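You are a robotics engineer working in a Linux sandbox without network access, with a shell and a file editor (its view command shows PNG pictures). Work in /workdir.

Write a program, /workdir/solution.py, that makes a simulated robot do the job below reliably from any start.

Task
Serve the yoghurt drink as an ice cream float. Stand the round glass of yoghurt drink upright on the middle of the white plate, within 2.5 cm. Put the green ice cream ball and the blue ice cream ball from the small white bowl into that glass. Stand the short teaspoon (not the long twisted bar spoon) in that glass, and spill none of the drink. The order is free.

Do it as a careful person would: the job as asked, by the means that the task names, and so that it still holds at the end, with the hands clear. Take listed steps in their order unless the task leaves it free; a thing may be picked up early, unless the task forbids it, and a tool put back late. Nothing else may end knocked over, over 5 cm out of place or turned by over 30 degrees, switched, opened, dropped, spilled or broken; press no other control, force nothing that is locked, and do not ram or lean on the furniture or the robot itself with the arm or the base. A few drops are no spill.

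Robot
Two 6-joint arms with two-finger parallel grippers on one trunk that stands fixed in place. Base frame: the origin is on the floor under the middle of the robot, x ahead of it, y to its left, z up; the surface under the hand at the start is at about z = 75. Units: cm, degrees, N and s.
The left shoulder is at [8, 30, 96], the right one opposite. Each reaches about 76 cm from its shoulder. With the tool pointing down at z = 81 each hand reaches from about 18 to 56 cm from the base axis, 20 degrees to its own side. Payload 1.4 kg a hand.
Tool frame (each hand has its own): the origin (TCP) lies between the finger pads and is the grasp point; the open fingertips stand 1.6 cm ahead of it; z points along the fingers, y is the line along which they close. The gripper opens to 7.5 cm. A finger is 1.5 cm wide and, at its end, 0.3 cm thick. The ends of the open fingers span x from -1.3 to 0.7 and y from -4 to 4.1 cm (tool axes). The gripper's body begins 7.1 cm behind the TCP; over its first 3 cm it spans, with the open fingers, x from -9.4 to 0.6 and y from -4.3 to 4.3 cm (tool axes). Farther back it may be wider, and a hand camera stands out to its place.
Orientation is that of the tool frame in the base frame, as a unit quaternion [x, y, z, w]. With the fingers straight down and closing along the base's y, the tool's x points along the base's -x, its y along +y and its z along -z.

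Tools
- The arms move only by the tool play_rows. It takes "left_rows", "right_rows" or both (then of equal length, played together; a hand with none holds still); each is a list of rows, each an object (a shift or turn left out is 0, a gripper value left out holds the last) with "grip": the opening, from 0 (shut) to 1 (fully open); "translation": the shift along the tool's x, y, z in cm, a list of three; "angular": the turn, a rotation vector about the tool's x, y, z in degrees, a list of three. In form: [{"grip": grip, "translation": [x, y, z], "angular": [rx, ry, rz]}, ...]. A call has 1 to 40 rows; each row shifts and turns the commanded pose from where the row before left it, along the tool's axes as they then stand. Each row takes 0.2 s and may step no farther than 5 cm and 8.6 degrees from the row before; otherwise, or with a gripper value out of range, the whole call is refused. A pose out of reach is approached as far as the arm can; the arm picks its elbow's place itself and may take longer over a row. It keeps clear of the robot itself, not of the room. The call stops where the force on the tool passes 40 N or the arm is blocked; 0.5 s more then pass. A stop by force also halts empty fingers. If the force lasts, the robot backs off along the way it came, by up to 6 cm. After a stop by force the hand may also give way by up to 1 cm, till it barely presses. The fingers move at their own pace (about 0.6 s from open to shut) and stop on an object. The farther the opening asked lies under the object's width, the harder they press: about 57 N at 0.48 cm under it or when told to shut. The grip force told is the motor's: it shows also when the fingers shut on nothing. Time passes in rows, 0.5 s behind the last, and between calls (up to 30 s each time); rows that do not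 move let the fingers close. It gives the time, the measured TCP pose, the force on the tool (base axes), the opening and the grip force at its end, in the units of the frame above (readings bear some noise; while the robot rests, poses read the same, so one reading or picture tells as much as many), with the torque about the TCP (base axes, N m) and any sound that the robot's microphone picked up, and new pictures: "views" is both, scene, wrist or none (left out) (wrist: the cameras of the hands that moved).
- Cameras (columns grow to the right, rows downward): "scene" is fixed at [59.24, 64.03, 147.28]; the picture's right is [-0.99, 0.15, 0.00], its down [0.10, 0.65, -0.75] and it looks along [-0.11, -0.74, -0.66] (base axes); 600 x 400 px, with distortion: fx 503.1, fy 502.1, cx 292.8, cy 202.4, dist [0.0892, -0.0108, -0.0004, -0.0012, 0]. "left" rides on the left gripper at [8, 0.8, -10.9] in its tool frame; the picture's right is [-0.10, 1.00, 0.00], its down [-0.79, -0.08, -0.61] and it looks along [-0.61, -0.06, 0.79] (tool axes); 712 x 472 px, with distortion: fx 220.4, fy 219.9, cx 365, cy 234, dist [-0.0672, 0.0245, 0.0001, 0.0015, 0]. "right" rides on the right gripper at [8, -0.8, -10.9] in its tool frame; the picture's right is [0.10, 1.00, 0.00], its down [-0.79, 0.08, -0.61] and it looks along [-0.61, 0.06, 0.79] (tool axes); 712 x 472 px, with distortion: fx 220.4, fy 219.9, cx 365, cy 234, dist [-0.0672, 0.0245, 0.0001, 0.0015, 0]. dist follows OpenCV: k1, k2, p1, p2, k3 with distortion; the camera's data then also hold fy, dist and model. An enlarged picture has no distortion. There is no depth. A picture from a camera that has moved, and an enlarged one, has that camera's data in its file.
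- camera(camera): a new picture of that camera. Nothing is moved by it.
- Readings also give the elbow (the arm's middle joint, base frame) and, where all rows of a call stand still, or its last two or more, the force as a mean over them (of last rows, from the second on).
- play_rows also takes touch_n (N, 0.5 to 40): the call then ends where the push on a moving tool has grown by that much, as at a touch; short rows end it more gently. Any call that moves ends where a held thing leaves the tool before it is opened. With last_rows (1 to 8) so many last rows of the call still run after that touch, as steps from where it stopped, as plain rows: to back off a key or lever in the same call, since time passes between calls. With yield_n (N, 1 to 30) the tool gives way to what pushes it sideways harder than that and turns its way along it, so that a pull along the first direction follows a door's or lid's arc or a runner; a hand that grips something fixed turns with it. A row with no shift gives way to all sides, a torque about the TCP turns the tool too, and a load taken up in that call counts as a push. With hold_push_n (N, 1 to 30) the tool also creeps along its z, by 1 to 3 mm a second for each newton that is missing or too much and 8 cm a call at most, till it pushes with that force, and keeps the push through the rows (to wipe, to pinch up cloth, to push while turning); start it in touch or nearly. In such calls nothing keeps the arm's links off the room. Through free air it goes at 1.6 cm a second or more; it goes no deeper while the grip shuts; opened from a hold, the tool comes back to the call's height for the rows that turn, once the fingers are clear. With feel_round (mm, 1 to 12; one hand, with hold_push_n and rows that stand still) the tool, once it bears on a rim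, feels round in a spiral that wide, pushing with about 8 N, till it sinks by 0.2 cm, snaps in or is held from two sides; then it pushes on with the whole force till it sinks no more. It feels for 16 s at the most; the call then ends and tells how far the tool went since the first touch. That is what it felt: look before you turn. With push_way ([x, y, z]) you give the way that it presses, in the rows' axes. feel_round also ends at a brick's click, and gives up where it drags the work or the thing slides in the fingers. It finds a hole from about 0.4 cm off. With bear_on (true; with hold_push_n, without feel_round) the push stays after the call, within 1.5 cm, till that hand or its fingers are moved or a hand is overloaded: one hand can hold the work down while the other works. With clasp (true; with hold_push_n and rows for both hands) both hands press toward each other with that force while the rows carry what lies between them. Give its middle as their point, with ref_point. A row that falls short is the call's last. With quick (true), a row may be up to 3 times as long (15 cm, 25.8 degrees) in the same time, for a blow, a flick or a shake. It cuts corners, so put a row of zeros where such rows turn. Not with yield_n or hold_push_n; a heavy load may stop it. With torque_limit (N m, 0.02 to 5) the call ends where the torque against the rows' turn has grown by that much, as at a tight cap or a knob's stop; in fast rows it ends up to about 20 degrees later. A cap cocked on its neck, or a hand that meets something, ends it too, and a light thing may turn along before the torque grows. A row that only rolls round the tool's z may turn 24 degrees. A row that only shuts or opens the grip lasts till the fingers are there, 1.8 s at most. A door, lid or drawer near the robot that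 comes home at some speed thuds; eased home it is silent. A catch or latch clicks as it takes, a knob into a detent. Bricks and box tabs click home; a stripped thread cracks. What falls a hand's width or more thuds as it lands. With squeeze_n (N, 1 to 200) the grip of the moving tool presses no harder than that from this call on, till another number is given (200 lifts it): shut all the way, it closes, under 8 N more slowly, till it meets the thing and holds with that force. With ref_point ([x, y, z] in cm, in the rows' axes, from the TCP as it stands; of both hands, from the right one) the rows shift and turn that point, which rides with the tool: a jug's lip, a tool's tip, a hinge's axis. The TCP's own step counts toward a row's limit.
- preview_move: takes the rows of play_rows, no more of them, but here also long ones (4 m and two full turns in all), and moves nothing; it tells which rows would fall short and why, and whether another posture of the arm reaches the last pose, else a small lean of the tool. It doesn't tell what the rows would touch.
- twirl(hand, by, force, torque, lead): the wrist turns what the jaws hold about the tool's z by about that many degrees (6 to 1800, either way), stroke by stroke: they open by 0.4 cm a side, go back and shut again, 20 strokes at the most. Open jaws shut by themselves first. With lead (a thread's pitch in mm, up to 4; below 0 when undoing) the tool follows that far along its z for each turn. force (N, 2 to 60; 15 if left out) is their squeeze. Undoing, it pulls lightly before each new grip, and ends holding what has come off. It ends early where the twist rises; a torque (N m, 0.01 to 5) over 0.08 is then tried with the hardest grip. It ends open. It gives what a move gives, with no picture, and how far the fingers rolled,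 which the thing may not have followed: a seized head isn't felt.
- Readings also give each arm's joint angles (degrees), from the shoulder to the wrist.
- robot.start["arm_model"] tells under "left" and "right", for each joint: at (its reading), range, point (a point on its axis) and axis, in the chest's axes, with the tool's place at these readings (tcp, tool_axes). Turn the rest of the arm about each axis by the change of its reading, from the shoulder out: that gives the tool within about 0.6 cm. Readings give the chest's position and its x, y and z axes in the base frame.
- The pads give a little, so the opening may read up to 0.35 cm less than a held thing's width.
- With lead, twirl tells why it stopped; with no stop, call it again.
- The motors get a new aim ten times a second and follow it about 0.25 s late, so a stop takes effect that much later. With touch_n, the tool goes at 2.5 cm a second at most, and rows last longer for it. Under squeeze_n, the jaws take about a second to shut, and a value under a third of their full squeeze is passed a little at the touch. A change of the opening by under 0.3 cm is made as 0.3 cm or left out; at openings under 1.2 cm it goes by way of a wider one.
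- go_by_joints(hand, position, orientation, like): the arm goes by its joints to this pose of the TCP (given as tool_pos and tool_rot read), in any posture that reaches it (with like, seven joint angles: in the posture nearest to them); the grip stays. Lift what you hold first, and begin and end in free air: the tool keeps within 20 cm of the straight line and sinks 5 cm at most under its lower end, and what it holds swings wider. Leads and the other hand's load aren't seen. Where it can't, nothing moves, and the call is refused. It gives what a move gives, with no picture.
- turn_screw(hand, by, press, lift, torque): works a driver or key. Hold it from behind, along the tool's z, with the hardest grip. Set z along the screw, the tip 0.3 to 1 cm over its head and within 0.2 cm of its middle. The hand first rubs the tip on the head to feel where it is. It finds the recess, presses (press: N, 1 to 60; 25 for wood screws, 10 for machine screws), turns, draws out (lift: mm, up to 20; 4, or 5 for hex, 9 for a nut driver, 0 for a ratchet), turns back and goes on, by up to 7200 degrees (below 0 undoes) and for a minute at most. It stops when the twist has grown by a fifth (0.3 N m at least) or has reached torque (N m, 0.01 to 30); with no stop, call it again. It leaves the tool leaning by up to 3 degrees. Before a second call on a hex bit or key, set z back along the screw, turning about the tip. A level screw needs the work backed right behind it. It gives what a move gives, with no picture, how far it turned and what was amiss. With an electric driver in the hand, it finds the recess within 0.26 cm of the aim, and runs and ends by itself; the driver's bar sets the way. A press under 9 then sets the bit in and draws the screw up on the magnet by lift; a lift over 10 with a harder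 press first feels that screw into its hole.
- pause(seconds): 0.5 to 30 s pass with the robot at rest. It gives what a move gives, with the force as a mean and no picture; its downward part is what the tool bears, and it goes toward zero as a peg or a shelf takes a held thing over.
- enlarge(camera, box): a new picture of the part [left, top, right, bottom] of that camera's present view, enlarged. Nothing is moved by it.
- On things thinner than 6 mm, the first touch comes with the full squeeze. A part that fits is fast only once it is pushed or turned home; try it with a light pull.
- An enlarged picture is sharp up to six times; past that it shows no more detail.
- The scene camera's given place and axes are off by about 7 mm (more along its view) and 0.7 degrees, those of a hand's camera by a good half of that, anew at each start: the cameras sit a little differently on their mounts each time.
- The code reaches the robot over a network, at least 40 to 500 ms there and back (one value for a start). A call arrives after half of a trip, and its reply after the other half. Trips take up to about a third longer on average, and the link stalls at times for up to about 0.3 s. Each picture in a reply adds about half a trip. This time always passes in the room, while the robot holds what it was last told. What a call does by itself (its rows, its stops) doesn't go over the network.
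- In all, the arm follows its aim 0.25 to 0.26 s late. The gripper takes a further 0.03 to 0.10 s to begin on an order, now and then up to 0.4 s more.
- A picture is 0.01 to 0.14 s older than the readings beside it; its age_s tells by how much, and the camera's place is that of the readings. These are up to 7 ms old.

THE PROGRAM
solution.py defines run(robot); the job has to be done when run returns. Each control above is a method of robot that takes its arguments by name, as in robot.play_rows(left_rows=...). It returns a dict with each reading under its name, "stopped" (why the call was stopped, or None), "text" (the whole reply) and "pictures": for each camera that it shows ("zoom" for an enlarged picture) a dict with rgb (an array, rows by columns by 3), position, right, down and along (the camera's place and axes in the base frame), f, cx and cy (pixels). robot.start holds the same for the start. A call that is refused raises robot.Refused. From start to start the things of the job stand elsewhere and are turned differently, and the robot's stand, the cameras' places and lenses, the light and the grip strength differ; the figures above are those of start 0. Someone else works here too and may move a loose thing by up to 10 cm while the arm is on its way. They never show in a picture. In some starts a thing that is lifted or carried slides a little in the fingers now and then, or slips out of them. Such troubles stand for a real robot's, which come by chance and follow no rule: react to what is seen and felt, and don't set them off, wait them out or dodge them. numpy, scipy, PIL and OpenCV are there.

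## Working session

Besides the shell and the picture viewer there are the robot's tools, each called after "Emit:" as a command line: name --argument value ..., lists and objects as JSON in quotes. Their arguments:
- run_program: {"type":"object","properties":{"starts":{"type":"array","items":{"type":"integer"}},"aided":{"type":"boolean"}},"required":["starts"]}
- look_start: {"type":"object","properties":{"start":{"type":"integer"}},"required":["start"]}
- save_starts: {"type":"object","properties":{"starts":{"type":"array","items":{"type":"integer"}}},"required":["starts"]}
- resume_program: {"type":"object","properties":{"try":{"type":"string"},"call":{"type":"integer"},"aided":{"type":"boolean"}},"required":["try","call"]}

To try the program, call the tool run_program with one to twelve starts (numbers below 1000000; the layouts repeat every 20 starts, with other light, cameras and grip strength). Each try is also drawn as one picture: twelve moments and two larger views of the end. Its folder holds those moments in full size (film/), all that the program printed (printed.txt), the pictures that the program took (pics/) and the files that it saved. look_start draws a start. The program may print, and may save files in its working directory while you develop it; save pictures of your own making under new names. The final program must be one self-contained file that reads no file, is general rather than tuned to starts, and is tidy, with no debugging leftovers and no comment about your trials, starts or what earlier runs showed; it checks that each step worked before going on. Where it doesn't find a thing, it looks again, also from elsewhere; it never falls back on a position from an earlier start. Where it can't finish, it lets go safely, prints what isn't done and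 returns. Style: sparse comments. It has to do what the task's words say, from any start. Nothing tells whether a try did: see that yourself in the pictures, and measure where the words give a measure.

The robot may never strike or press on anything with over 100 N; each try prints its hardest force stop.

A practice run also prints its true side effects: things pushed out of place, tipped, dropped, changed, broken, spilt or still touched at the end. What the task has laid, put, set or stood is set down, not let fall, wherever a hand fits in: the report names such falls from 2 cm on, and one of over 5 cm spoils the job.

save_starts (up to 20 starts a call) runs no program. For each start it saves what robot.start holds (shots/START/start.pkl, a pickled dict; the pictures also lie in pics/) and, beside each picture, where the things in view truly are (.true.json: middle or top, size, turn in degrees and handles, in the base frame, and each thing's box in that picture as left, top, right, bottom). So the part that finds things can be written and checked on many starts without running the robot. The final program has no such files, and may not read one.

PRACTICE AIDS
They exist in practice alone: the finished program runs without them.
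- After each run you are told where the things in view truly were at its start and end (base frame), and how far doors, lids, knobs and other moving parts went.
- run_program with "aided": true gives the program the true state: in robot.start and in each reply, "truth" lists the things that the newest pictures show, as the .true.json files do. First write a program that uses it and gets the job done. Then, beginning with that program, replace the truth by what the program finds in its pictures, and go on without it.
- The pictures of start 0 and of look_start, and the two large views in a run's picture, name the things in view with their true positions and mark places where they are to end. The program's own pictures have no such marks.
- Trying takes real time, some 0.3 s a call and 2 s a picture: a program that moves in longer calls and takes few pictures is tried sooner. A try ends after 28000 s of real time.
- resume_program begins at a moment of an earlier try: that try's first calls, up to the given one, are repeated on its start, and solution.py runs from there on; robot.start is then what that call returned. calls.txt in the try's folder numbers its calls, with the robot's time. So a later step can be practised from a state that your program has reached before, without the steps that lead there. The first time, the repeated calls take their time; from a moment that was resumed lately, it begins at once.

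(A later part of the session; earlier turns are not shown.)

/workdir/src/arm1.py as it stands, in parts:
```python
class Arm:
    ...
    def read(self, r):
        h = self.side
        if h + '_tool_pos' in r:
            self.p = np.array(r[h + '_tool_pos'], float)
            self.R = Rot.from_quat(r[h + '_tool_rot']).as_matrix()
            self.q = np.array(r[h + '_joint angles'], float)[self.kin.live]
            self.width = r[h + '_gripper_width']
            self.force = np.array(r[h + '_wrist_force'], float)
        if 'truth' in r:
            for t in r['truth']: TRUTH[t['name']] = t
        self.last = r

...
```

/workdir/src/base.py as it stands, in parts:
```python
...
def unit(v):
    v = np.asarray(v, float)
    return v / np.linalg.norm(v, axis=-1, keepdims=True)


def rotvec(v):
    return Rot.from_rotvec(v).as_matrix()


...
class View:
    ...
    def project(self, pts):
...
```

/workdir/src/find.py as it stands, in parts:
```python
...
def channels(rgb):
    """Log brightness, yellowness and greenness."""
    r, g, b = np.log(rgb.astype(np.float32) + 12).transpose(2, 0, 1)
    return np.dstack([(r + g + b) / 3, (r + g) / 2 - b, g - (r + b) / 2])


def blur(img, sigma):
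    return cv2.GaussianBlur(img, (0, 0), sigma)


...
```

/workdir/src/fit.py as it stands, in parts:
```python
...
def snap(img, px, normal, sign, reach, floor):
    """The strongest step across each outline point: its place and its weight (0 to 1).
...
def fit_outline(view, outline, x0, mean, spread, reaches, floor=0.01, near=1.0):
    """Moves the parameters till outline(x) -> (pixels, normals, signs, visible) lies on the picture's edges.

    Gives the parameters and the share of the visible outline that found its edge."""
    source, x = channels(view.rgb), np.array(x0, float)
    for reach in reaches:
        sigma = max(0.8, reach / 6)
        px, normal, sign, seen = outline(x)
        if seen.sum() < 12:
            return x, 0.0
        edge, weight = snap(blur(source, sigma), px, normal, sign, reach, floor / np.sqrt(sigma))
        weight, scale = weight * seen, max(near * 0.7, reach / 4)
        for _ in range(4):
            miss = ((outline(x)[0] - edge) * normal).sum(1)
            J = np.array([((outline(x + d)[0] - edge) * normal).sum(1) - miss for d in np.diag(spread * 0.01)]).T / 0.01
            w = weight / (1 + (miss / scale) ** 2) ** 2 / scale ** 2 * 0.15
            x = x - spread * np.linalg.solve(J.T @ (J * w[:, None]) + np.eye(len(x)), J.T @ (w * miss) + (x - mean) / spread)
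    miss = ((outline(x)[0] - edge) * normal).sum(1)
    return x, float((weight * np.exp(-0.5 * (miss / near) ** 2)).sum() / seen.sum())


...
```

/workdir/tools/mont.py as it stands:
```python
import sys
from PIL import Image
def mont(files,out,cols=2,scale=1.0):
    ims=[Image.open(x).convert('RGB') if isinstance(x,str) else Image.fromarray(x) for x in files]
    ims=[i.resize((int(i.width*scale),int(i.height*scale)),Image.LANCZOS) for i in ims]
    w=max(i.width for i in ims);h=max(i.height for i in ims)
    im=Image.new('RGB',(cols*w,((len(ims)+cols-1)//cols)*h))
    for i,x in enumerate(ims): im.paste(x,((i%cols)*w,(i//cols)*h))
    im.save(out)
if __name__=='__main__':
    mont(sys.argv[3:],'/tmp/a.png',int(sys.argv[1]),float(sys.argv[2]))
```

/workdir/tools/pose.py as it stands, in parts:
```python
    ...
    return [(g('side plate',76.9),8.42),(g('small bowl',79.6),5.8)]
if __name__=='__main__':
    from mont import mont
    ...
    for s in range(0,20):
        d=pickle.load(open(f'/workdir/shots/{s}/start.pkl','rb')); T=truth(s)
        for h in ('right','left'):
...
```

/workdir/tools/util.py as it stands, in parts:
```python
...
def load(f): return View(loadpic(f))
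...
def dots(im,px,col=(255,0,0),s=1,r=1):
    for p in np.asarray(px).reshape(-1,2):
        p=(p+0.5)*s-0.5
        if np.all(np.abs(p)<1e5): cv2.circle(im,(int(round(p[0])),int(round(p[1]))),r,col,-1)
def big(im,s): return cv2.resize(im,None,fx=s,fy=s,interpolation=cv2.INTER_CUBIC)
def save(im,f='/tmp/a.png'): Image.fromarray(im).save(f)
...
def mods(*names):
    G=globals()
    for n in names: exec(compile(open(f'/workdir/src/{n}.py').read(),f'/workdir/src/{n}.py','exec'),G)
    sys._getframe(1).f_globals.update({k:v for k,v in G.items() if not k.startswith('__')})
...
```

```bash
cd /workdir && cat runs/007_start18/printed.txt | cut -c1-200 | tail -120 | head -100; ls runs/007_start18/pics | head -80 | tr '\n' ' '
```

```text
travel [21. 33. 98. -8. 90.  0.] 0.02
r  3.8 cmd [ 58.95 -10.12  89.79] err [-0.08  0.18  0.78] [ 0.2 -0.4 -0.1] F [-3.8 -0.9  1.8] w 7.5 0.1 None 
r  5.3 cmd [64.11 -8.18 84.8 ] err [-0.11  0.19  0.58] [ 0.3 -0.6 -0.2] F [-7.5 -2.3  1.3] w 7.5 0.0 None 
r settle 6.1 cmd [64.23 -8.38 84.22] err [-0.26  0.11  0.27] [ 0.  -0.  -0.4] F [-5.3 -0.7  1.3] w 7.5 0.1 None 
r settle 7.0 cmd [64.37 -8.29 84.53] err [-0.08  0.13  0.47] [ 0.2 -0.5 -0.3] F [-3.1 -0.7 -0.7] w 7.5 0.0 None 
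r settle 7.8 cmd [64.2  -8.32 84.33] err [0.1  0.17 0.66] [ 0.3 -0.7 -0.3] F [1.7 1.5 1.4] w 7.5 0.1 None 
r settle 8.7 cmd [64.01 -8.35 84.14] err [0.07 0.14 0.5 ] [ 0.2 -0.3 -0.3] F [4.  0.6 0.5] w 7.5 0.1 None 
r  11.7 cmd [70.13 -6.04 84.3 ] err [0.09 0.11 0.81] [ 0.4 -0.9 -0.3] F [-10.2  -3.1   0.4] w 7.5 0.0 None 
r settle 12.6 cmd [70.11 -6.01 83.99] err [0.16 0.08 0.84] [ 0.4 -0.8 -0.3] F [-4.6 -1.2  1.3] w 7.5 0.1 None 
   TRUE round glass [70.2, -5.9, 79.6] -90.0 0 [75.0, 84.2]
r grip 14.8 cmd [70.11 -6.01 83.99] err [0.12 0.15 0.83] [ 0.5 -0.8 -0. ] F [-3.1 -0.9  1.5] w 6.95 30.9 None 
   TRUE round glass [70.2, -6.0, 79.6] -90.0 0 [75.0, 84.2]
r  16.5 cmd [70.11 -6.01 85.49] err [-0.22  0.01 -0.62] [-0.1  0.6 -0.1] F [-9.  -2.7 -0.5] w 6.95 31.3 None 
   TRUE round glass [69.8, -6.1, 79.6] -90.0 0 [75.0, 84.3]
r  17.9 cmd [70.11 -6.01 86.99] err [-0.69 -0.18 -1.96] [-0.7  2.3 -0. ] F [-4.2 -2.1 -2.7] w 6.95 31.1 None 
   TRUE round glass [69.1, -6.4, 79.7] -90.0 2 [74.9, 84.5]
r  19.4 cmd [70.11 -6.01 88.49] err [-0.95 -0.3  -2.73] [-1.2  3.7 -0. ] F [-6.9 -2.7 -4. ] w 6.95 31.6 None 
   TRUE round glass [68.7, -6.6, 80.5] -90.0 4 [75.5, 85.4]
r  20.9 cmd [70.11 -6.01 89.99] err [-1.1  -0.4  -3.47] [-1.5  4.4 -0.1] F [-11.4  -3.6  -3.8] w 6.95 30.6 None 
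   TRUE round glass [68.5, -6.6, 81.3] -90.0 4 [76.3, 86.3]
r  28.4 cmd [34.   -5.   89.99] err [-0.44 -0.41 -1.24] [-2.   2.4  0.8] F [ 4.4  4.3 -4. ] w 6.95 31.7 None 
   TRUE round glass [34.0, -6.8, 83.6] -88.0 3 [78.8, 88.5]
   TRUE side plate [34.0, -5.0, 76.0] -90.0 0 [75.0, 77.0]
r  30.8 cmd [34.   -3.2  87.69] err [-0.87 -0.76 -1.21] [-2.3  2.5  0.9] F [-1.8 -3.5 -2.1] w 6.95 30.9 None 
   TRUE round glass [33.7, -5.4, 81.5] -88.0 3 [76.6, 86.3]
r  32.5 cmd [34.   -3.2  87.09] err [-0.68 -0.54 -0.85] [-1.8  2.2  0.9] F [ 0.2 -1.8 -0.4] w 6.95 31.0 None 
   TRUE round glass [33.9, -5.1, 81.2] -88.0 3 [76.4, 86.1]
r  34.1 cmd [34.   -3.2  86.49] err [-0.67 -0.47 -0.68] [-1.6  2.   0.8] F [ 0.2 -0.4  0.7] w 6.95 30.6 None 
   TRUE round glass [33.9, -5.0, 80.8] -88.0 3 [76.0, 85.6]
r  35.9 cmd [34.   -3.2  85.89] err [-0.58 -0.36 -0.53] [-1.4  1.8  0.8] F [-0.4 -0.5  0.8] w 6.95 31.2 None 
   TRUE round glass [34.0, -4.9, 80.3] -88.0 3 [75.5, 85.1]
r  37.6 cmd [34.   -3.2  85.29] err [-0.24 -0.13  0.04] [-0.4  1.   0.7] F [ 0.2 -0.1  3. ] w 6.95 30.6 None 
   TRUE round glass [34.4, -4.5, 80.3] -88.0 2 [75.5, 85.1]
r  39.2 cmd [34.   -3.2  84.69] err [0.01 0.13 0.62] [ 0.6 -0.1  0.4] F [-0.6 -1.1  3.7] w 6.95 31.1 None 
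   TRUE round glass [34.7, -4.3, 80.3] -88.0 2 [75.6, 85.0]
r  40.9 cmd [34.   -3.2  84.09] err [0.34 0.41 1.21] [ 1.5 -1.1  0.1] F [-1.7 -2.1  5.3] w 6.95 31.1 None 
r grip 42.1 cmd [34.   -3.2  84.09] err [0.25 0.33 1.  ] [ 1.1 -0.8  0.1] F [-0.2 -0.2  3.8] w 7.5 0.1 None 
   TRUE round glass [34.9, -4.1, 80.2] -89.0 0 [75.6, 84.8]
r  45.0 cmd [32.14 -3.94 90.09] err [-0.07 -0.14 -0.6 ] [-0.6  0.6  0.4] F [ 0.7 -1.3 -2.5] w 7.5 0.0 None 
   TRUE round glass [34.9, -4.1, 80.2] -88.0 0 [75.6, 84.8]
travel [  9.  -1. 122.  46.  97.  29.] 0.0
r  48.2 cmd [ 33.  -26.   90.7] err [-0.03  0.11 -0.02] [-0.  -0.2  0.4] F [-5.8  0.3 -2.1] w 4.2 0.1 None 
r  50.3 cmd [ 32.76 -25.9   82.67] err [0.21 0.02 0.4 ] [ 0.  -0.6  0.2] F [0.2 0.5 3.1] w 4.2 0.0 None 
r settle 51.2 cmd [ 32.55 -25.93  82.26] err [ 0.18 -0.    0.35] [ 0.1 -0.4  0.1] F [-1.  -0.2  3.1] w 4.2 0.1 None 
r  53.9 cmd [ 32.6  -25.91  77.52] err [0.76 0.25 0.7 ] [ 0.3 -1.4  0.1] F [-1.8 -1.7  6.8] w 4.2 0.0 None 
r settle 54.8 cmd [ 32.03 -26.17  77.17] err [1.37 0.53 1.01] [ 1.1 -2.5  0.1] F [2.8 1.1 6. ] w 4.15 0.0 None 
r settle 55.6 cmd [ 31.41 -26.44  76.86] err [2.   0.95 1.22] [ 1.9 -3.9  0.3] F [4.  2.9 5.6] w 4.15 0.0 None 
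   TRUE green ice cream ball [34.1, -26.8, 76.7] -143.0 60 [75.0, 78.5]
r grip 60.7 cmd [ 31.41 -26.44  76.86] err [1.1  0.65 0.66] [ 1.6 -2.3  0.2] F [-2.5  0.   3.4] w 0.0 0.1 None 
   TRUE green ice cream ball [35.1, -22.8, 76.7] -5.0 78 [74.9, 78.5]
r  64.1 cmd [ 31.41 -26.44  88.86] err [-0.25  0.12 -0.39] [0.4 1.  0.3] F [ 2.7  2.  -3.7] w 0.0 1.0 None 
   TRUE green ice cream ball [35.1, -22.8, 76.7] -4.0 77 [74.9, 78.5]
r  67.8 cmd [34.9 -4.1 89. ] err [ 0.02 -0.2   0.14] [-0.  -0.3 -0.7] F [-2.7 -2.8 -0.6] w 0.0 0.4 None 
   TRUE green ice cream ball [35.1, -22.8, 76.7] -4.0 77 [74.9, 78.5]
r  76.3 cmd [34.25 14.2  87.  ] err [0.05 0.09 0.45] [ 0.7 -0.1  0.1] F [-4.3 -7.3 -1.4] w 0.0 0.3 None 
   TRUE green ice cream ball [35.1, -22.8, 76.7] -4.0 77 [74.9, 78.5]
r  80.6 cmd [34.25 14.2  94.5 ] err [0.15 0.12 0.47] [ 0.9 -0.1  0.1] F [-5.  -7.2 -1.7] w 0.0 0.5 None 
   TRUE green ice cream ball [35.1, -22.8, 76.7] -4.0 77 [74.9, 78.5]
   TRUE round glass [34.9, -4.1, 80.2] -88.0 0 [75.6, 84.8]
r grip 83.0 cmd [34.25 14.2  94.5 ] err [0.15 0.04 0.37] [0.6 0.1 0.1] F [-3.5 -6.9 -2.1] w 0.6 0.0 None 
   TRUE green ice cream ball [35.1, -22.8, 76.7] -4.0 77 [74.9, 78.5]
   TRUE round glass [34.9, -4.1, 80.2] -88.0 0 [75.6, 84.8]
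r  84.7 cmd [ 34.25  14.2  102.5 ] err [-0.1  -0.35 -8.28] [-1.5  1.1  0.2] F [ 1.9  2.  -2.6] w 0.6 0.0 None ["right hand out of reach, approached as far as the arm can: row 2 (row 2: the arm can't t
   TRUE green ice cream ball [35.1, -22.8, 76.7] -4.0 77 [74.9, 78.5]
travel [ 15.  -0. 121.  46.  97.  29.] 0.0
r  89.2 cmd [ 32.8 -22.7  90.7] err [0.13 0.58 0.1 ] [ 1.5 -0.6  0.5] F [4.9 2.9 2. ] w 4.2 0.0 None 
r  91.2 cmd [ 32.55 -22.63  82.67] err [0.48 0.73 0.36] [ 1.7 -1.6  0.2] F [-0.7 -1.   1.8] w 4.2 0.0 None 
r settle 92.0 cmd [ 32.07 -23.37  82.3 ] err [0.29 0.83 0.07] [ 1.6 -1.   0. ] F [ 3.6  0.4 -1. ] w 4.2 0.1 None 
r settle 92.9 cmd [ 32.26 -23.46  82.6 ] err [ 0.09  0.74 -0.26] [ 1.4 -0.8 -0.1] F [-2.4  0.9 -1.6] w 4.2 0.0 None 
r settle 93.8 cmd [ 32.46 -23.38  82.92] err [ 0.02  0.63 -0.27] [ 1.3 -0.6 -0.1] F [-1.3  0.2 -3. ] w 4.2 0.0 None 
r settle 94.6 cmd [ 32.53 -23.26  82.94] err [-0.03  0.55 -0.24] [ 1.3 -0.5 -0. ] F [-2.2 -0.6 -2.7] w 4.2 0.1 None 
r  97.1 cmd [ 32.6  -23.19  78.11] err [0.62 0.68 0.57] [ 1.4 -1.7 -0.1] F [ 0.  -0.3  3.6] w 4.2 0.2 None 
r settle 98.0 cmd [ 31.96 -23.32  77.3 ] err [1.18 0.75 0.76] [ 1.2 -2.7 -0.2] F [ 1.  -1.4  5. ] w 4.2 0.1 None 
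r settle 98.9 cmd [ 31.39 -23.39  77.11] err [1.27 0.59 0.5 ] [ 0.9 -2.9 -0.4] F [ 1.2 -0.5  2. ] w 4.2 0.0 None 
   TRUE blue ice cream ball [32.1, -22.5, 76.7] -102.0 137 [74.7, 78.6]
r grip 104.2 cmd [ 31.39 -23.39  77.11] err [1.09 0.93 0.46] [ 1.7 -2.7 -0.3] F [ 2.  -1.   2.4] w 0.0 0.0 None 
   TRUE blue ice cream ball [30.8, -23.8, 76.7] -39.0 84 [75.0, 78.4]
r  107.6 cmd [ 31.39 -23.39  89.11] err [-0.06  0.34 -0.46] [ 1.  -0.4 -0.4] F [ 1.   0.  -4.6] w 0.0 0.0 None 
   TRUE blue ice cream ball [31.1, -25.6, 76.7] 126.0 33 [74.9, 78.5]
r  111.1 cmd [34.9 -4.1 89. ] err [0.19 0.28 0.56] [ 1.5 -1.3 -0.7] F [-4.8 -5.  -1.1] w 0.0 0.1 None 
   TRUE blue ice cream ball [31.1, -25.6, 76.7] 126.0 33 [74.9, 78.5]
r  121.5 cmd [38.25 17.   87.  ] err [-0.18 -0.92 -0.05] [ 0.8 -0.2  0.1] F [ 1.1  0.4 -2.1] w 0.0 0.0 None ["right hand out of reach, approached as far as the arm can: row 3 (row 3: the arm can't tak
   TRUE blue ice cream ball [31.1, -25.6, 76.7] 126.0 33 [74.9, 78.5]
r  123.4 cmd [38.07 16.08 92.15] err [-0.17 -0.07 -4.56] [ 0.1 -0.1  0.1] F [ 0.9  0.4 -1.9] w 0.0 0.0 None ["right hand out of reach, approached as far as the arm can: row 3 (row 3: the arm can't tak
   TRUE blue ice cream ball [31.1, -25.6, 76.7] 126.0 33 [74.9, 78.5]
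   TRUE round glass [34.9, -4.1, 80.2] -88.0 0 [75.6, 84.8]
r grip 125.7 cmd [37.9  16.01 87.59] err [ 0.11  0.12 -0.01] [ 0.3 -0.3 -0.3] F [ 1.5  0.9 -2.3] w 0.6 0.1 None 
   TRUE blue ice cream ball [31.1, -25.6, 76.7] 126.0 33 [74.9, 78.5]
   TRUE round glass [34.9, -4.1, 80.2] -88.0 0 [75.6, 84.8]
r  127.3 cmd [37.9  16.01 95.59] err [ 0.12  0.11 -7.02] [ 0.9 -0.8 -0.4] F [ 0.3  0.4 -1.2] w 0.6 0.1 None ["right hand out of reach, approached as far as the arm can: row 2 (row 2: the arm can't tak
   TRUE blue ice cream ball [31.1, -25.6, 76.7] 126.0 33 [74.9, 78.5]
000_left.json 000_left.png 000_right.json 000_right.png 000_scene.json 000_scene.png 008_right.json 008_right.png 009_zoom.json 009_zoom.png 013_right.json 013_right.png 014_zoom.json 014_zoom.png 015_zoom.json 015_zoom.png 017_right.json 017_right.png 018_zoom.json 018_zoom.png 020_zoom.json 020_zoom.png 023_zoom.json 023_zoom.png 025_zoom.json 025_zoom.png 027_zoom.json 027_zoom.png 028_right.json 028_right.png 029_zoom.json 029_zoom.png 032_right.json 032_right.png 033_zoom.json 033_zoom.png 034_zoom.json 034_zoom.png 036_zoom.json 036_zoom.png 038_zoom.json 038_zoom.png 041_zoom.json 041_zoom.png 043_zoom.json 043_zoom.png 045_zoom.json 045_zoom.png 048_zoom.json 048_zoom.png 051_zoom.json 051_zoom.png 054_right.json 054_right.png 055_zoom.json 055_zoom.png 056_zoom.json 056_zoom.png 058_right.json 058_right.png 059_zoom.json 059_zoom.png 063_right.json 063_right.png 064_zoom.json 064_zoom.png 069_right.json 069_right.png 070_zoom.json 070_zoom.png 073_right.json 073_right.png 074_zoom.json 074_zoom.png 076_right.json 076_right.png 077_zoom.json 077_zoom.png 080_right.json 080_right.png 
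```

View /workdir/runs/007_start18/film.png

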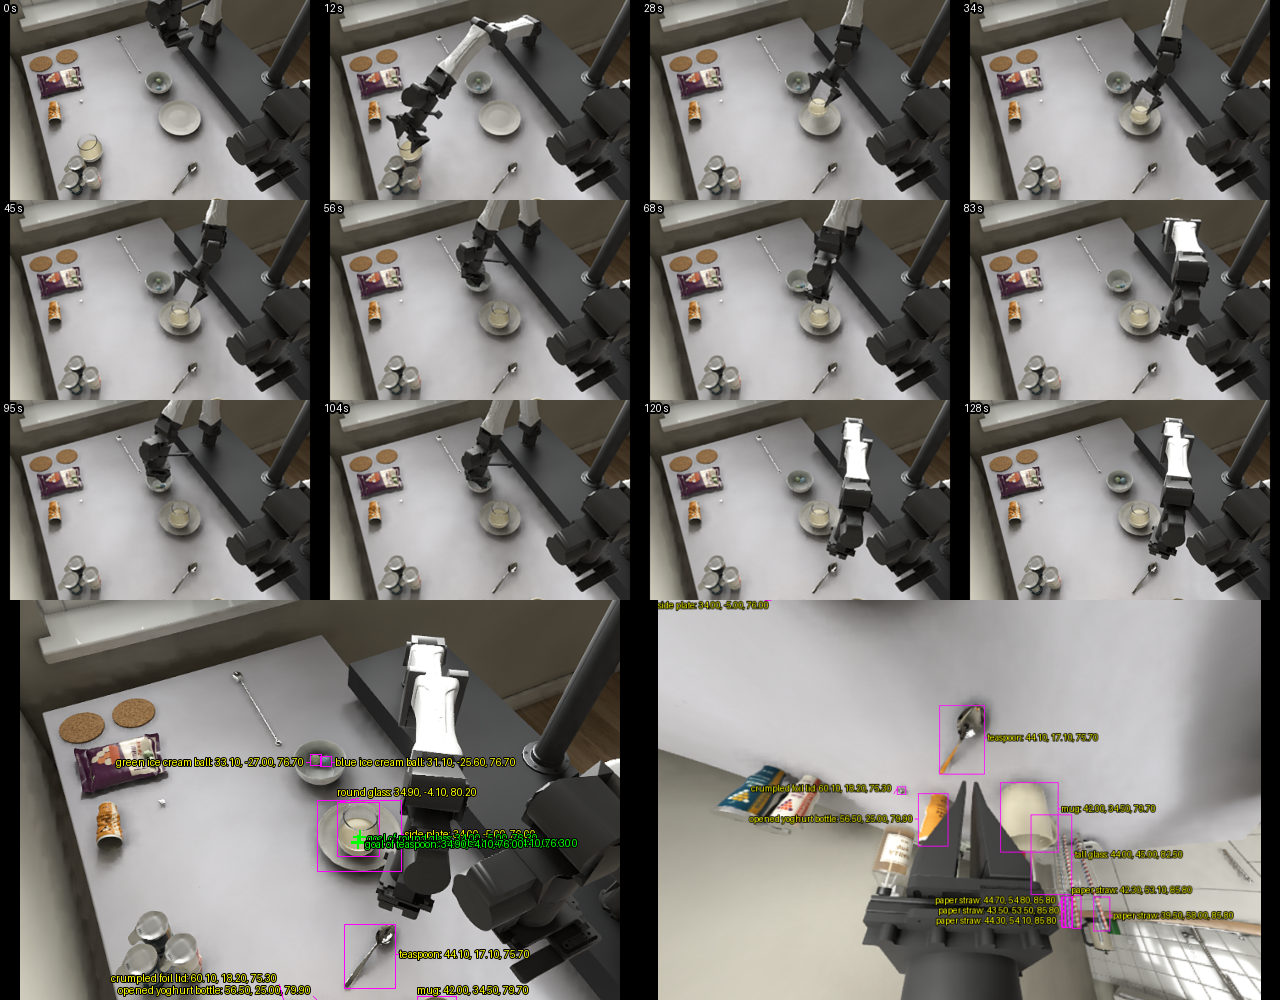

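```bash
cd /workdir && P=runs/007_start18/pics; python3 tools/mont.py 2 1.0 $P/008_right.png $P/009_zoom.png $P/013_right.png $P/014_zoom.png $P/032_right.png $P/054_right.png; python3 -c "
from PIL import Image
print(Image.open('/workdir/runs/007_start18/pics/009_zoom.png').size)"; cat $P/009_zoom.json; cat $P/008_right.json
```

```text
(712, 475)
{"position": [51.72, -13.68, 83.7], "right": [-0.3952, 0.9149, -0.0821], "down": [-0.1117, 0.0408, 0.9929], "along": [0.9118, 0.4015, 0.086], "f": 629.8, "cx": 357.3, "cy": 398.7, "age_s": 0.029}{"position": [51.73, -13.68, 83.7], "right": [-0.3952, 0.9149, -0.0821], "down": [-0.1118, 0.0408, 0.9929], "along": [0.9117, 0.4015, 0.0862], "f": 220.4, "cx": 365.0, "cy": 234.0, "fy": 219.9, "dist": [-0.0672, 0.0245, 0.0001, 0.0015, 0], "model": "radial", "age_s": 0.052}
```

View /tmp/a.png

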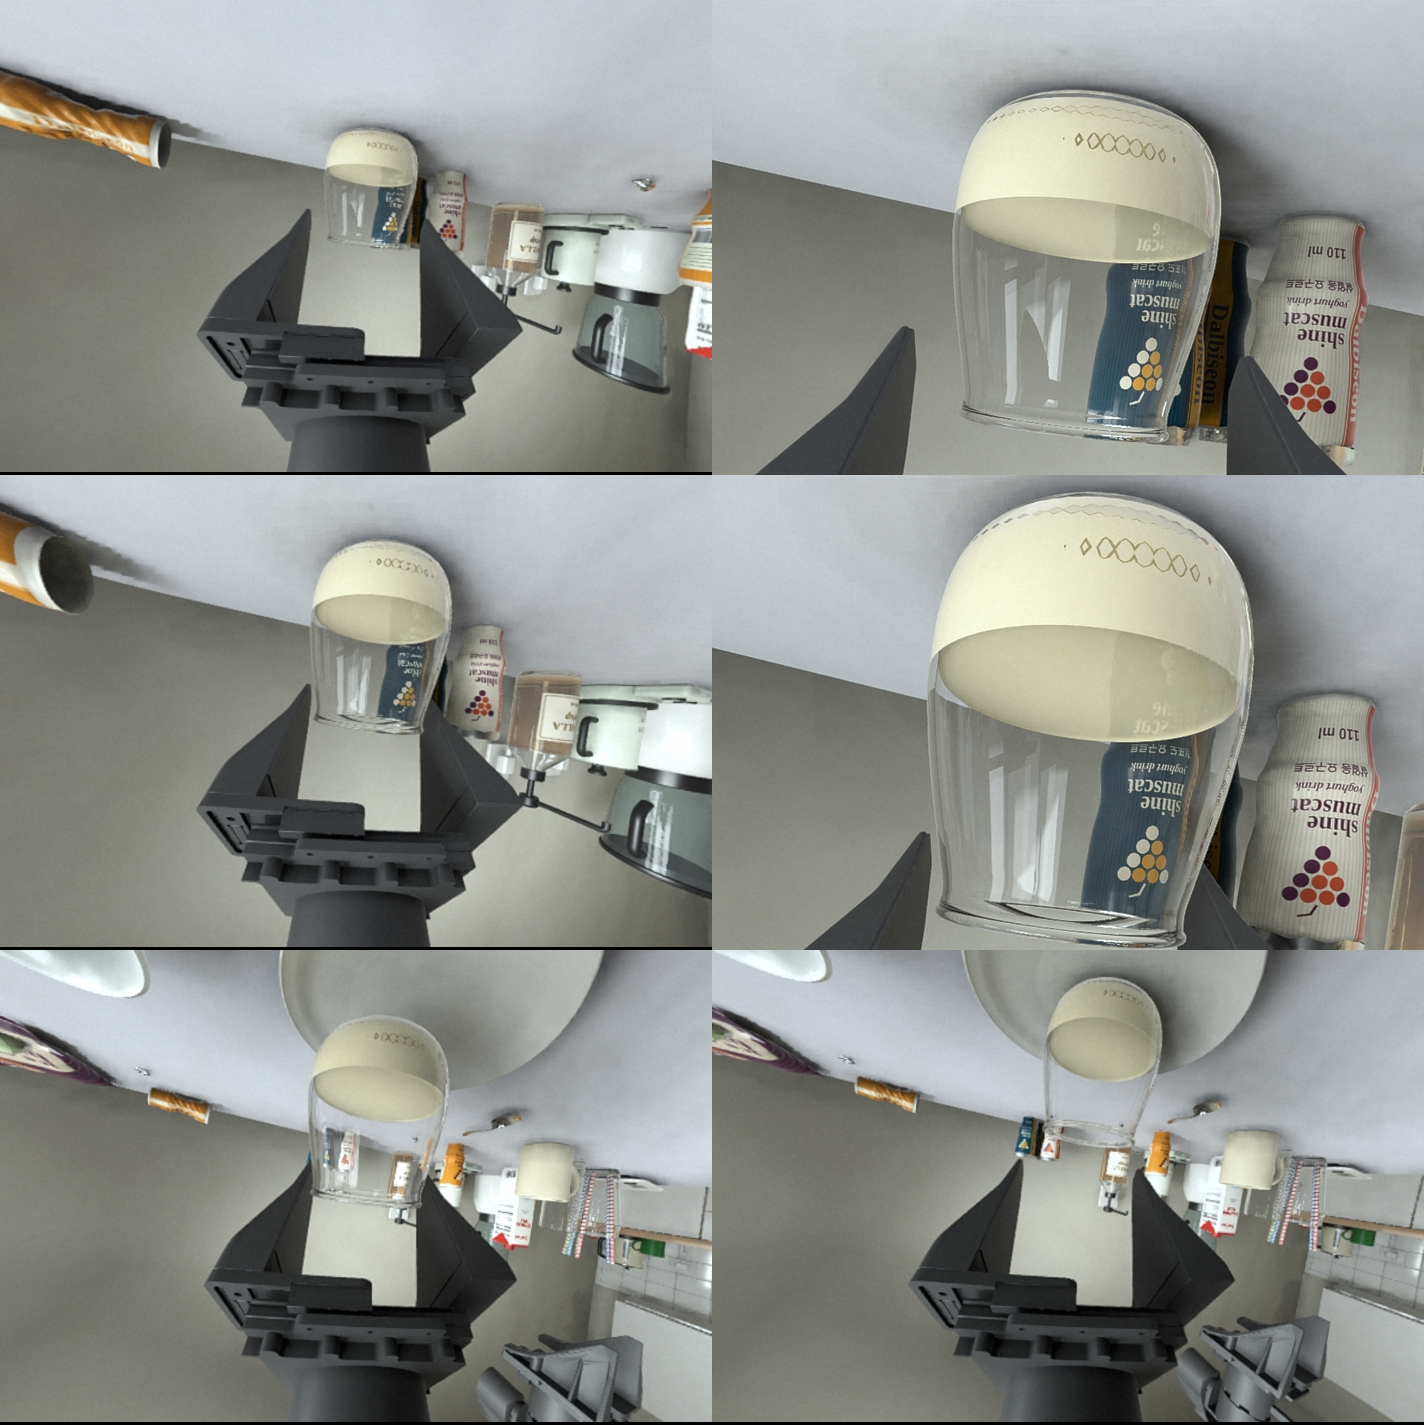

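```bash
cd /workdir && cat > /tmp/t1.py <<'EOF'
import sys; sys.path.insert(0,'/workdir/tools')
from util import *
import copy,time
mods('find','fit')
FINGER = np.array([[.65,1.75,-4],[.65,.7,-1.1],[.65,.25,1.5],[.65,.15,1.6],[.65,0,1.6],[-.6,0,1.6],[-3,0,-1.07]])
def polyline(P, step):
    pts, tan = [], []
    for a, b in zip(P, P[1:]):
        n = max(1, int(round(np.linalg.norm(b - a) / step)))
        pts.append(a + (b - a) * ((np.arange(n) + 0.5) / n)[:, None]); tan.append(np.tile(unit(b - a), (n, 1)))
    return np.vstack(pts), np.vstack(tan)
def shifted(view, R, x):
    v = copy.copy(view)
    v.p = view.p + R @ x[:3]
    v.R = view.R @ rotvec([0, 0, x[3]])
    return v
def finger_fit(view, p, R, w, x0=np.zeros(4)):
    P, T = polyline(FINGER, 0.12)
    pts = np.vstack([(P + [0, w / 2, 0]) * [1, s, 1] for s in (1, -1)]) @ R.T + p
    tan = np.vstack([T * [1, s, 1] for s in (1, -1)]) @ R.T
    side = np.repeat([1, -1], len(P))
    sign = np.tile([1.0, 0, 0], (len(pts), 1))
    def outline(x):
        v = shifted(view, R, x)
        px = v.project(pts)
        t = unit(v.project(pts + 0.02 * tan) - px)
        return px, np.stack([-t[:, 1], t[:, 0]], -1) * side[:, None], sign, np.ones(len(pts), bool)
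    x, s = fit_outline(view, outline, x0, np.zeros(4), np.array([.4, .4, .5, .01]), (14, 10, 6, 4, 3), floor=0.04)
    return x, s, outline
if __name__=='__main__':
  res=[];X=[]
  ims=[]
  for s in range(60):
    st=pickle.load(open(f'/workdir/shots/{s}/start.pkl','rb'))
    for h in ('left','right'):
        v=View(st['pictures'][h]); p=np.array(st[h+'_tool_pos']); R=Rot.from_quat(st[h+'_tool_rot']).as_matrix()
        t0=time.time()
        x,sc,ol=finger_fit(v,p,R,st[h+'_gripper_width'])
        px,n,sg,seen=ol(x)
        e,w=snap(blur(channels(v.rgb),0.8),px,n,sg,3,0.04)
        res.append(np.where(w>0.5,((e-px)*n).sum(1),np.nan)); X.append(np.r_[x,sc])
        if s<8 or sc<0.6: print(s,h,x,round(sc,2),round(time.time()-t0,2))
        if s<3:
            im=big(v.rgb[170:350,230:530],3); dots(im,px-[230,170],s=3); dots(im,px+3*n-[230,170],(0,255,0),s=3); ims.append(im)
  X=np.array(X); print(X.mean(0),X.std(0)); r=np.array(res)
  print(np.nanmedian(r,0).reshape(2,-1))
  save(np.vstack([np.hstack(ims[i:i+2]) for i in (0,2,4)]))
EOF
python3 /tmp/t1.py
```

```text
0 left [-0.09 -0.05  0.32  0.  ] 0.85 0.04
0 right [ 0.5   0.37 -0.26 -0.  ] 0.87 0.03
1 left [-0.13 -0.01  0.53  0.  ] 0.79 0.03
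1 right [ 0.09 -0.06  0.57  0.  ] 0.87 0.03
2 left [0.31 0.11 0.14 0.  ] 0.82 0.03
2 right [ 0.14 -0.14  0.69  0.  ] 0.82 0.03
3 left [-0.08  0.    0.08 -0.  ] 0.82 0.03
3 right [0.15 0.42 0.19 0.  ] 0.84 0.03
4 left [-0.46  0.33  0.6   0.  ] 0.81 0.03
4 right [-0.05 -0.18  0.34  0.  ] 0.82 0.03
5 left [-0.32 -0.27 -0.07 -0.  ] 0.8 0.03
5 right [-0.74 -0.27  0.26 -0.  ] 0.81 0.03
6 left [-0.01  0.41  0.85  0.  ] 0.74 0.03
6 right [ 0.32 -0.01  0.38  0.  ] 0.8 0.03
7 left [0.4  0.08 0.3  0.  ] 0.77 0.03
7 right [ 0.38 -0.36 -0.79  0.  ] 0.83 0.03
33 left [-0.02 -0.01 -0.13 -0.  ] 0.47 0.03
[-0.06  0.05  0.23  0.    0.81] [0.35 0.24 0.4  0.   0.05]
[[ 1.78  1.75  1.64  1.58  1.47  1.36  1.3   1.21  1.12  1.02  0.99  0.87  0.8   0.73  0.64  0.58  0.47  0.42  0.34  0.26  0.18  0.11  0.03 -0.01 -0.02 -0.03 -0.04 -0.13 -0.17
  -0.17 -0.2  -0.18 -0.17 -0.18 -0.2  -0.2  -0.21 -0.22 -0.22 -0.22 -0.25 -0.26 -0.26 -0.24 -0.23 -0.25 -0.28 -0.33 -0.58 -0.57 -0.05  0.05  0.15  0.26  0.34  0.41  0.39  0.33
   0.25  0.07  0.01  0.03  0.03  0.03  0.04  0.02  0.02  0.01  0.01  0.02  0.02  0.03  0.01 -0.02 -0.05 -0.08 -0.12 -0.18 -0.25 -0.33 -0.39 -0.46 -0.53 -0.61 -0.67 -0.73 -0.81
  -0.88 -0.94 -1.01]
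 [ 1.55  1.45  1.38  1.26  1.2   1.1   1.02  0.91  0.91  0.79  0.73  0.63  0.58  0.49  0.4   0.35  0.28  0.19  0.13  0.06  0.01 -0.05 -0.13 -0.16 -0.19 -0.17 -0.24 -0.37 -0.44
  -0.46 -0.49 -0.49 -0.5  -0.5  -0.49 -0.48 -0.48 -0.48 -0.48 -0.49 -0.5  -0.49 -0.5  -0.48 -0.49 -0.51 -0.54 -0.57 -0.71 -0.62  0.13  0.26  0.3   0.34  0.34  0.31  0.27  0.2
   0.09 -0.08 -0.14 -0.11 -0.1  -0.11 -0.13 -0.14 -0.14 -0.14 -0.15 -0.17 -0.16 -0.16 -0.17 -0.21 -0.23 -0.27 -0.31 -0.4  -0.45 -0.53 -0.6  -0.65 -0.73 -0.79 -0.88 -0.94 -1.01
  -1.07 -1.14 -1.22]]
```

View /tmp/a.png

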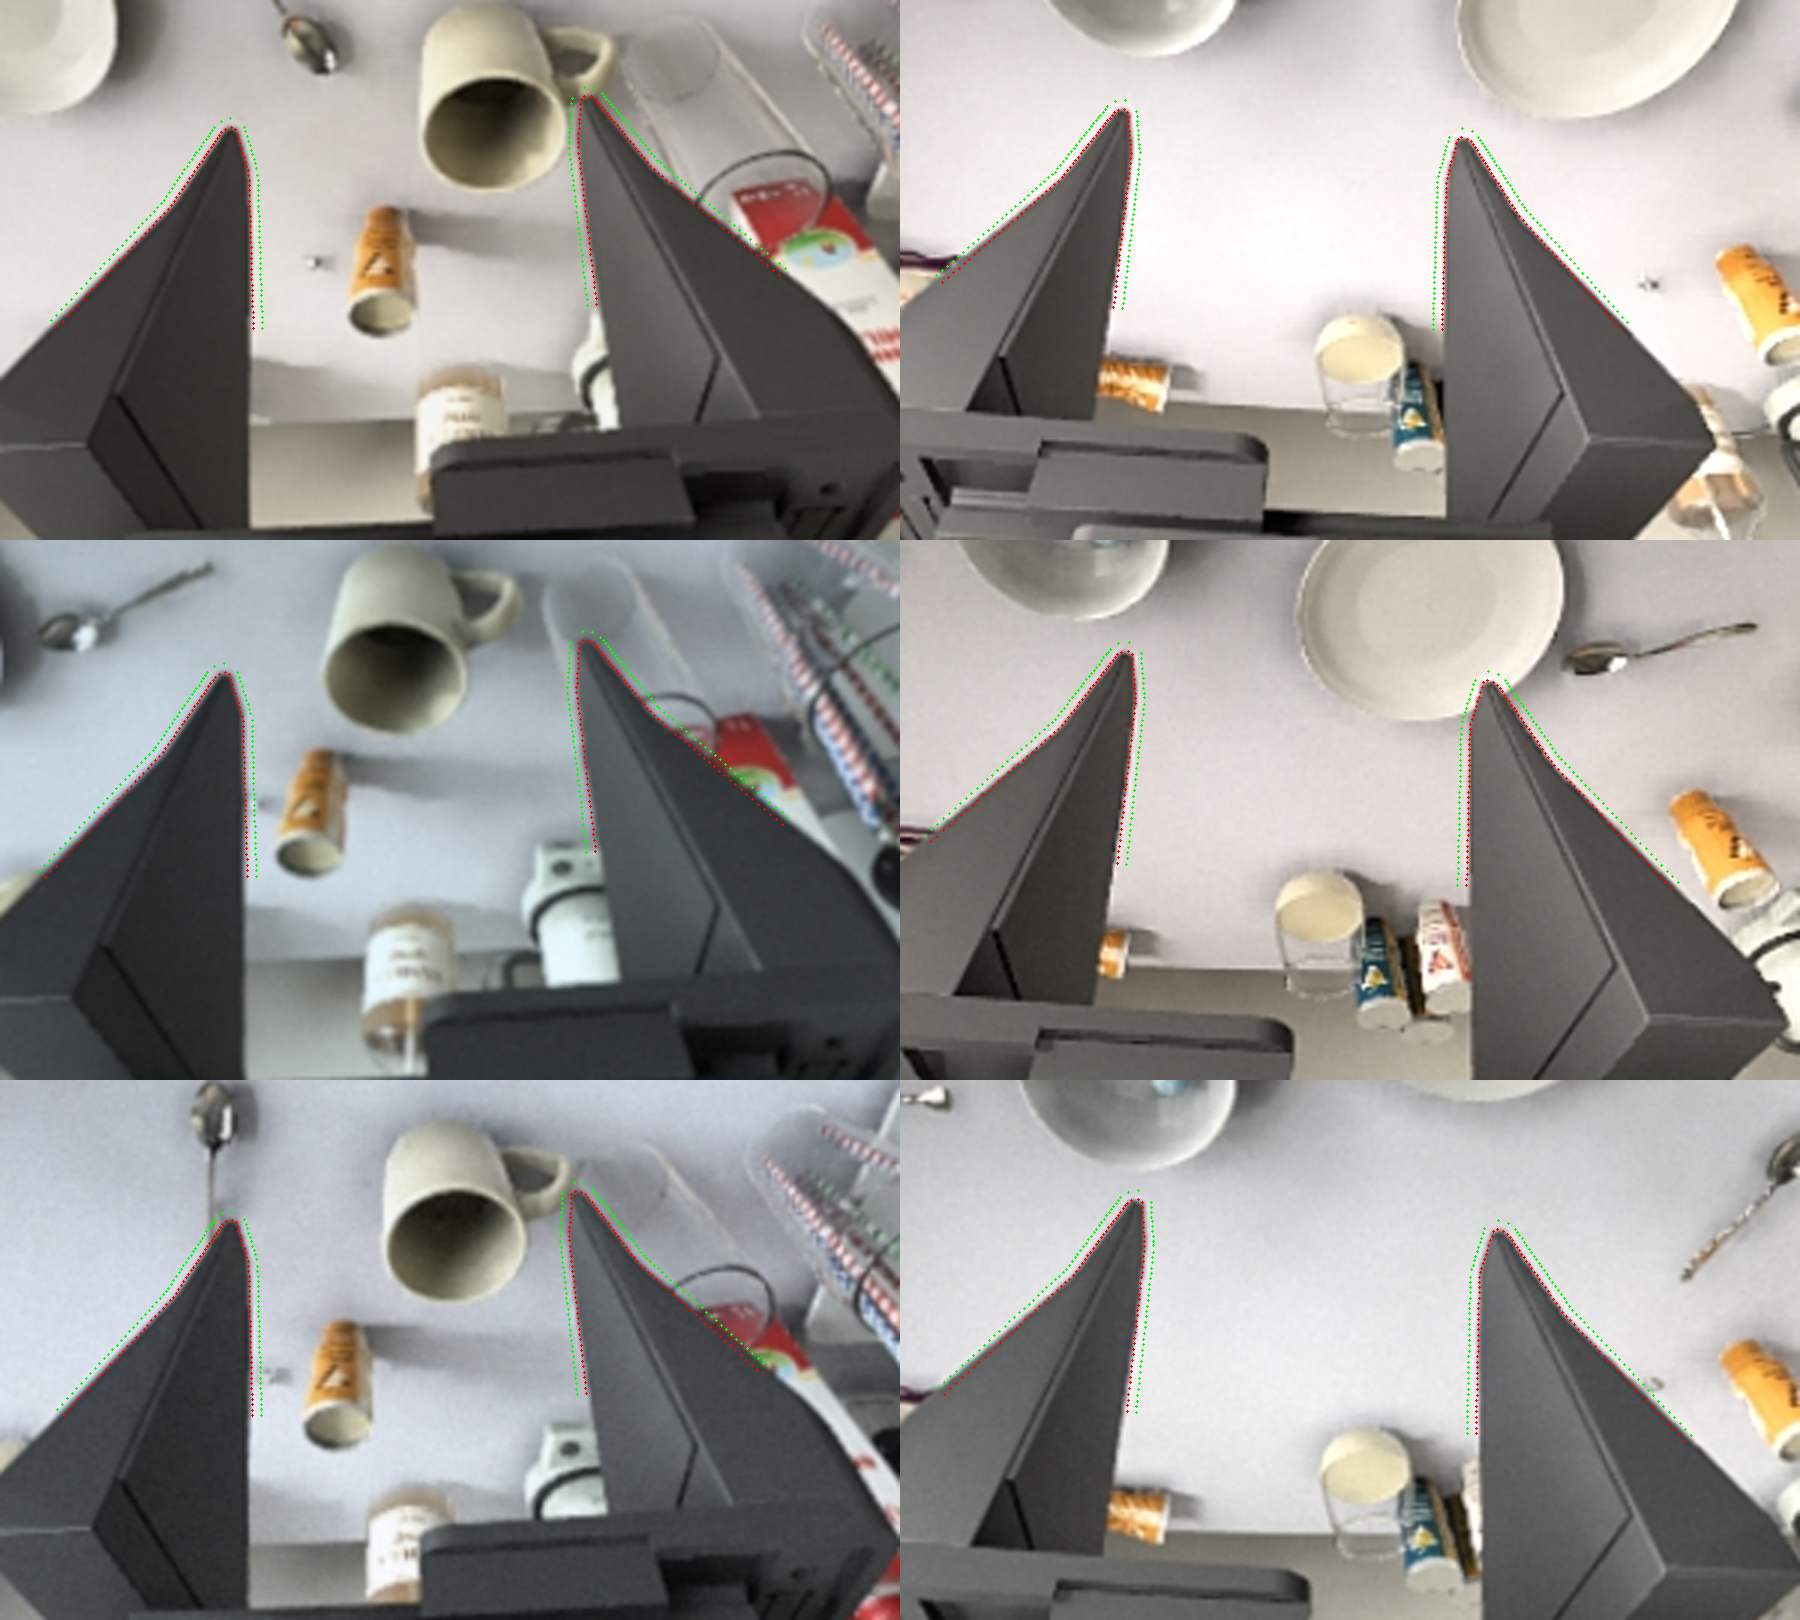

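```bash
cd /workdir && python3 - <<'EOF'
import re
s=open('src/fit.py').read()
s=s.replace("source, x = channels(view.rgb), np.array(x0, float)","source, x = linear(view.rgb), np.array(x0, float)")
s='''

def linear(rgb):
    """Brightness, yellowness and greenness as parts of the picture's usual brightness."""
    r, g, b = rgb.astype(np.float32).transpose(2, 0, 1) / max(np.percentile(rgb[::4, ::4], 75), 60)
    return np.dstack([(r + g + b) / 3, (r + g) / 2 - b, g - (r + b) / 2]).astype(np.float32)
'''+s
open('src/fit.py','w').write(s)
EOF
cat > /tmp/t2.py <<'EOF'
import sys; sys.path.insert(0,'/tmp')
import t1
from t1 import *
D=[]
for s in range(60):
    st=pickle.load(open(f'/workdir/shots/{s}/start.pkl','rb'))
    for h in ('left','right'):
        D.append((View(st['pictures'][h]),np.array(st[h+'_tool_pos']),Rot.from_quat(st[h+'_tool_rot']).as_matrix(),st[h+'_gripper_width']))
def run():
    res=[];X=[]
    for v,p,R,w in D:
        x,sc,ol=finger_fit(v,p,R,w)
        px,n,sg,seen=ol(x)
        e,wt=snap(blur(linear(v.rgb),0.8),px,n,sg,3,0.04)
        res.append(np.where(wt>0.5,((e-px)*n).sum(1),np.nan)); X.append(np.r_[x,sc])
    X=np.array(X); print(X.mean(0),X.std(0),np.sort(X[:,4])[:5],X[::2].mean(0),X[1::2].mean(0)); print(np.nanmedian(np.array(res),0).reshape(2,-1)[:,::3].round(1))
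run()
t1.FINGER = np.array([[.65,1.85,-4],[.65,.68,-1.1],[.65,.22,1.5],[.65,.13,1.6],[.65,0,1.6],[-.6,0,1.6],[-1.7,0,.4]])
run()
t1.FINGER = np.array([[.7,1.85,-4],[.7,.68,-1.1],[.7,.22,1.5],[.7,.13,1.6],[.7,0,1.6],[-.6,0,1.6],[-3.4,0,-1.07]])
run()
EOF
python3 /tmp/t2.py
```

```text
[-0.06  0.05  0.17  0.    0.82] [0.35 0.24 0.41 0.   0.06] [0.46 0.63 0.63 0.64 0.72] [-0.07  0.07  0.22  0.    0.8 ] [-0.05  0.03  0.13  0.    0.83]
[[ 1.6  1.4  1.1  0.9  0.7  0.5  0.3  0.  -0.1 -0.1 -0.2 -0.1 -0.2 -0.2 -0.2 -0.2 -0.7  0.   0.3  0.3  0.   0.1  0.   0.   0.  -0.  -0.2 -0.4 -0.6 -0.8]
 [ 1.5  1.2  1.   0.8  0.6  0.3  0.1 -0.1 -0.2 -0.3 -0.4 -0.4 -0.3 -0.4 -0.4 -0.4 -0.8  0.2  0.2  0.2 -0.1 -0.1 -0.1 -0.1 -0.1 -0.2 -0.4 -0.6 -0.8 -1. ]]
[-0.06  0.05  0.14  0.    0.91] [0.35 0.24 0.4  0.   0.06] [0.47 0.73 0.74 0.75 0.76] [-0.06  0.07  0.19  0.    0.89] [-0.05  0.02  0.1   0.    0.93]
[[ 0.3  0.2  0.2  0.1  0.  -0.  -0.1 -0.1 -0.1  0.   0.   0.   0.  -0.   0.  -0.  -0.7 -0.1  0.2  0.2 -0.  -0.  -0.  -0.  -0. ]
 [ 0.3  0.2  0.1  0.1  0.  -0.  -0.1 -0.1 -0.1 -0.1 -0.1 -0.1 -0.1 -0.1 -0.1 -0.1 -0.7  0.   0.1  0.1 -0.2 -0.2 -0.2 -0.2 -0.2]]
[-0.03  0.04  0.22  0.    0.8 ] [0.34 0.23 0.38 0.   0.06] [0.44 0.45 0.62 0.64 0.66] [-0.04  0.07  0.26  0.    0.79] [-0.02  0.02  0.17  0.    0.81]
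[[ 0.3  0.3  0.2  0.1  0.1  0.  -0.  -0.1 -0.1 -0.1 -0.1 -0.1 -0.1 -0.1 -0.1 -0.1 -0.6  0.2  0.5  0.5  0.2  0.1  0.  -0.1 -0.2 -0.3 -0.6 -0.9 -1.1 -1.4 -1.7]
 [ 0.3  0.2  0.2  0.1  0.1  0.  -0.  -0.1 -0.1 -0.1 -0.2 -0.2 -0.2 -0.2 -0.1 -0.1 -0.6  0.3  0.4  0.3 -0.  -0.1 -0.2 -0.3 -0.4 -0.6 -0.8 -1.1 -1.4 -1.8 -2. ]]
```

```bash
cd /workdir && P=runs/007_start18/pics; ls $P/*.png | tail -32 | xargs -n1 basename | tr '\n' ' '; python3 tools/mont.py 2 1.0 $P/058_right.png $P/059_zoom.png $P/063_right.png $P/064_zoom.png $P/076_right.png $P/077_zoom.png
```

```text
089_zoom.png 090_zoom.png 093_right.png 094_zoom.png 095_zoom.png 097_right.png 098_zoom.png 099_zoom.png 102_right.png 103_zoom.png 110_right.png 111_zoom.png 115_right.png 116_zoom.png 119_right.png 120_zoom.png 122_right.png 123_zoom.png 126_right.png 127_zoom.png 131_right.png 132_zoom.png 133_zoom.png 135_right.png 136_zoom.png 137_zoom.png 139_right.png 140_zoom.png 141_zoom.png 144_right.png 145_zoom.png 146_zoom.png 
```

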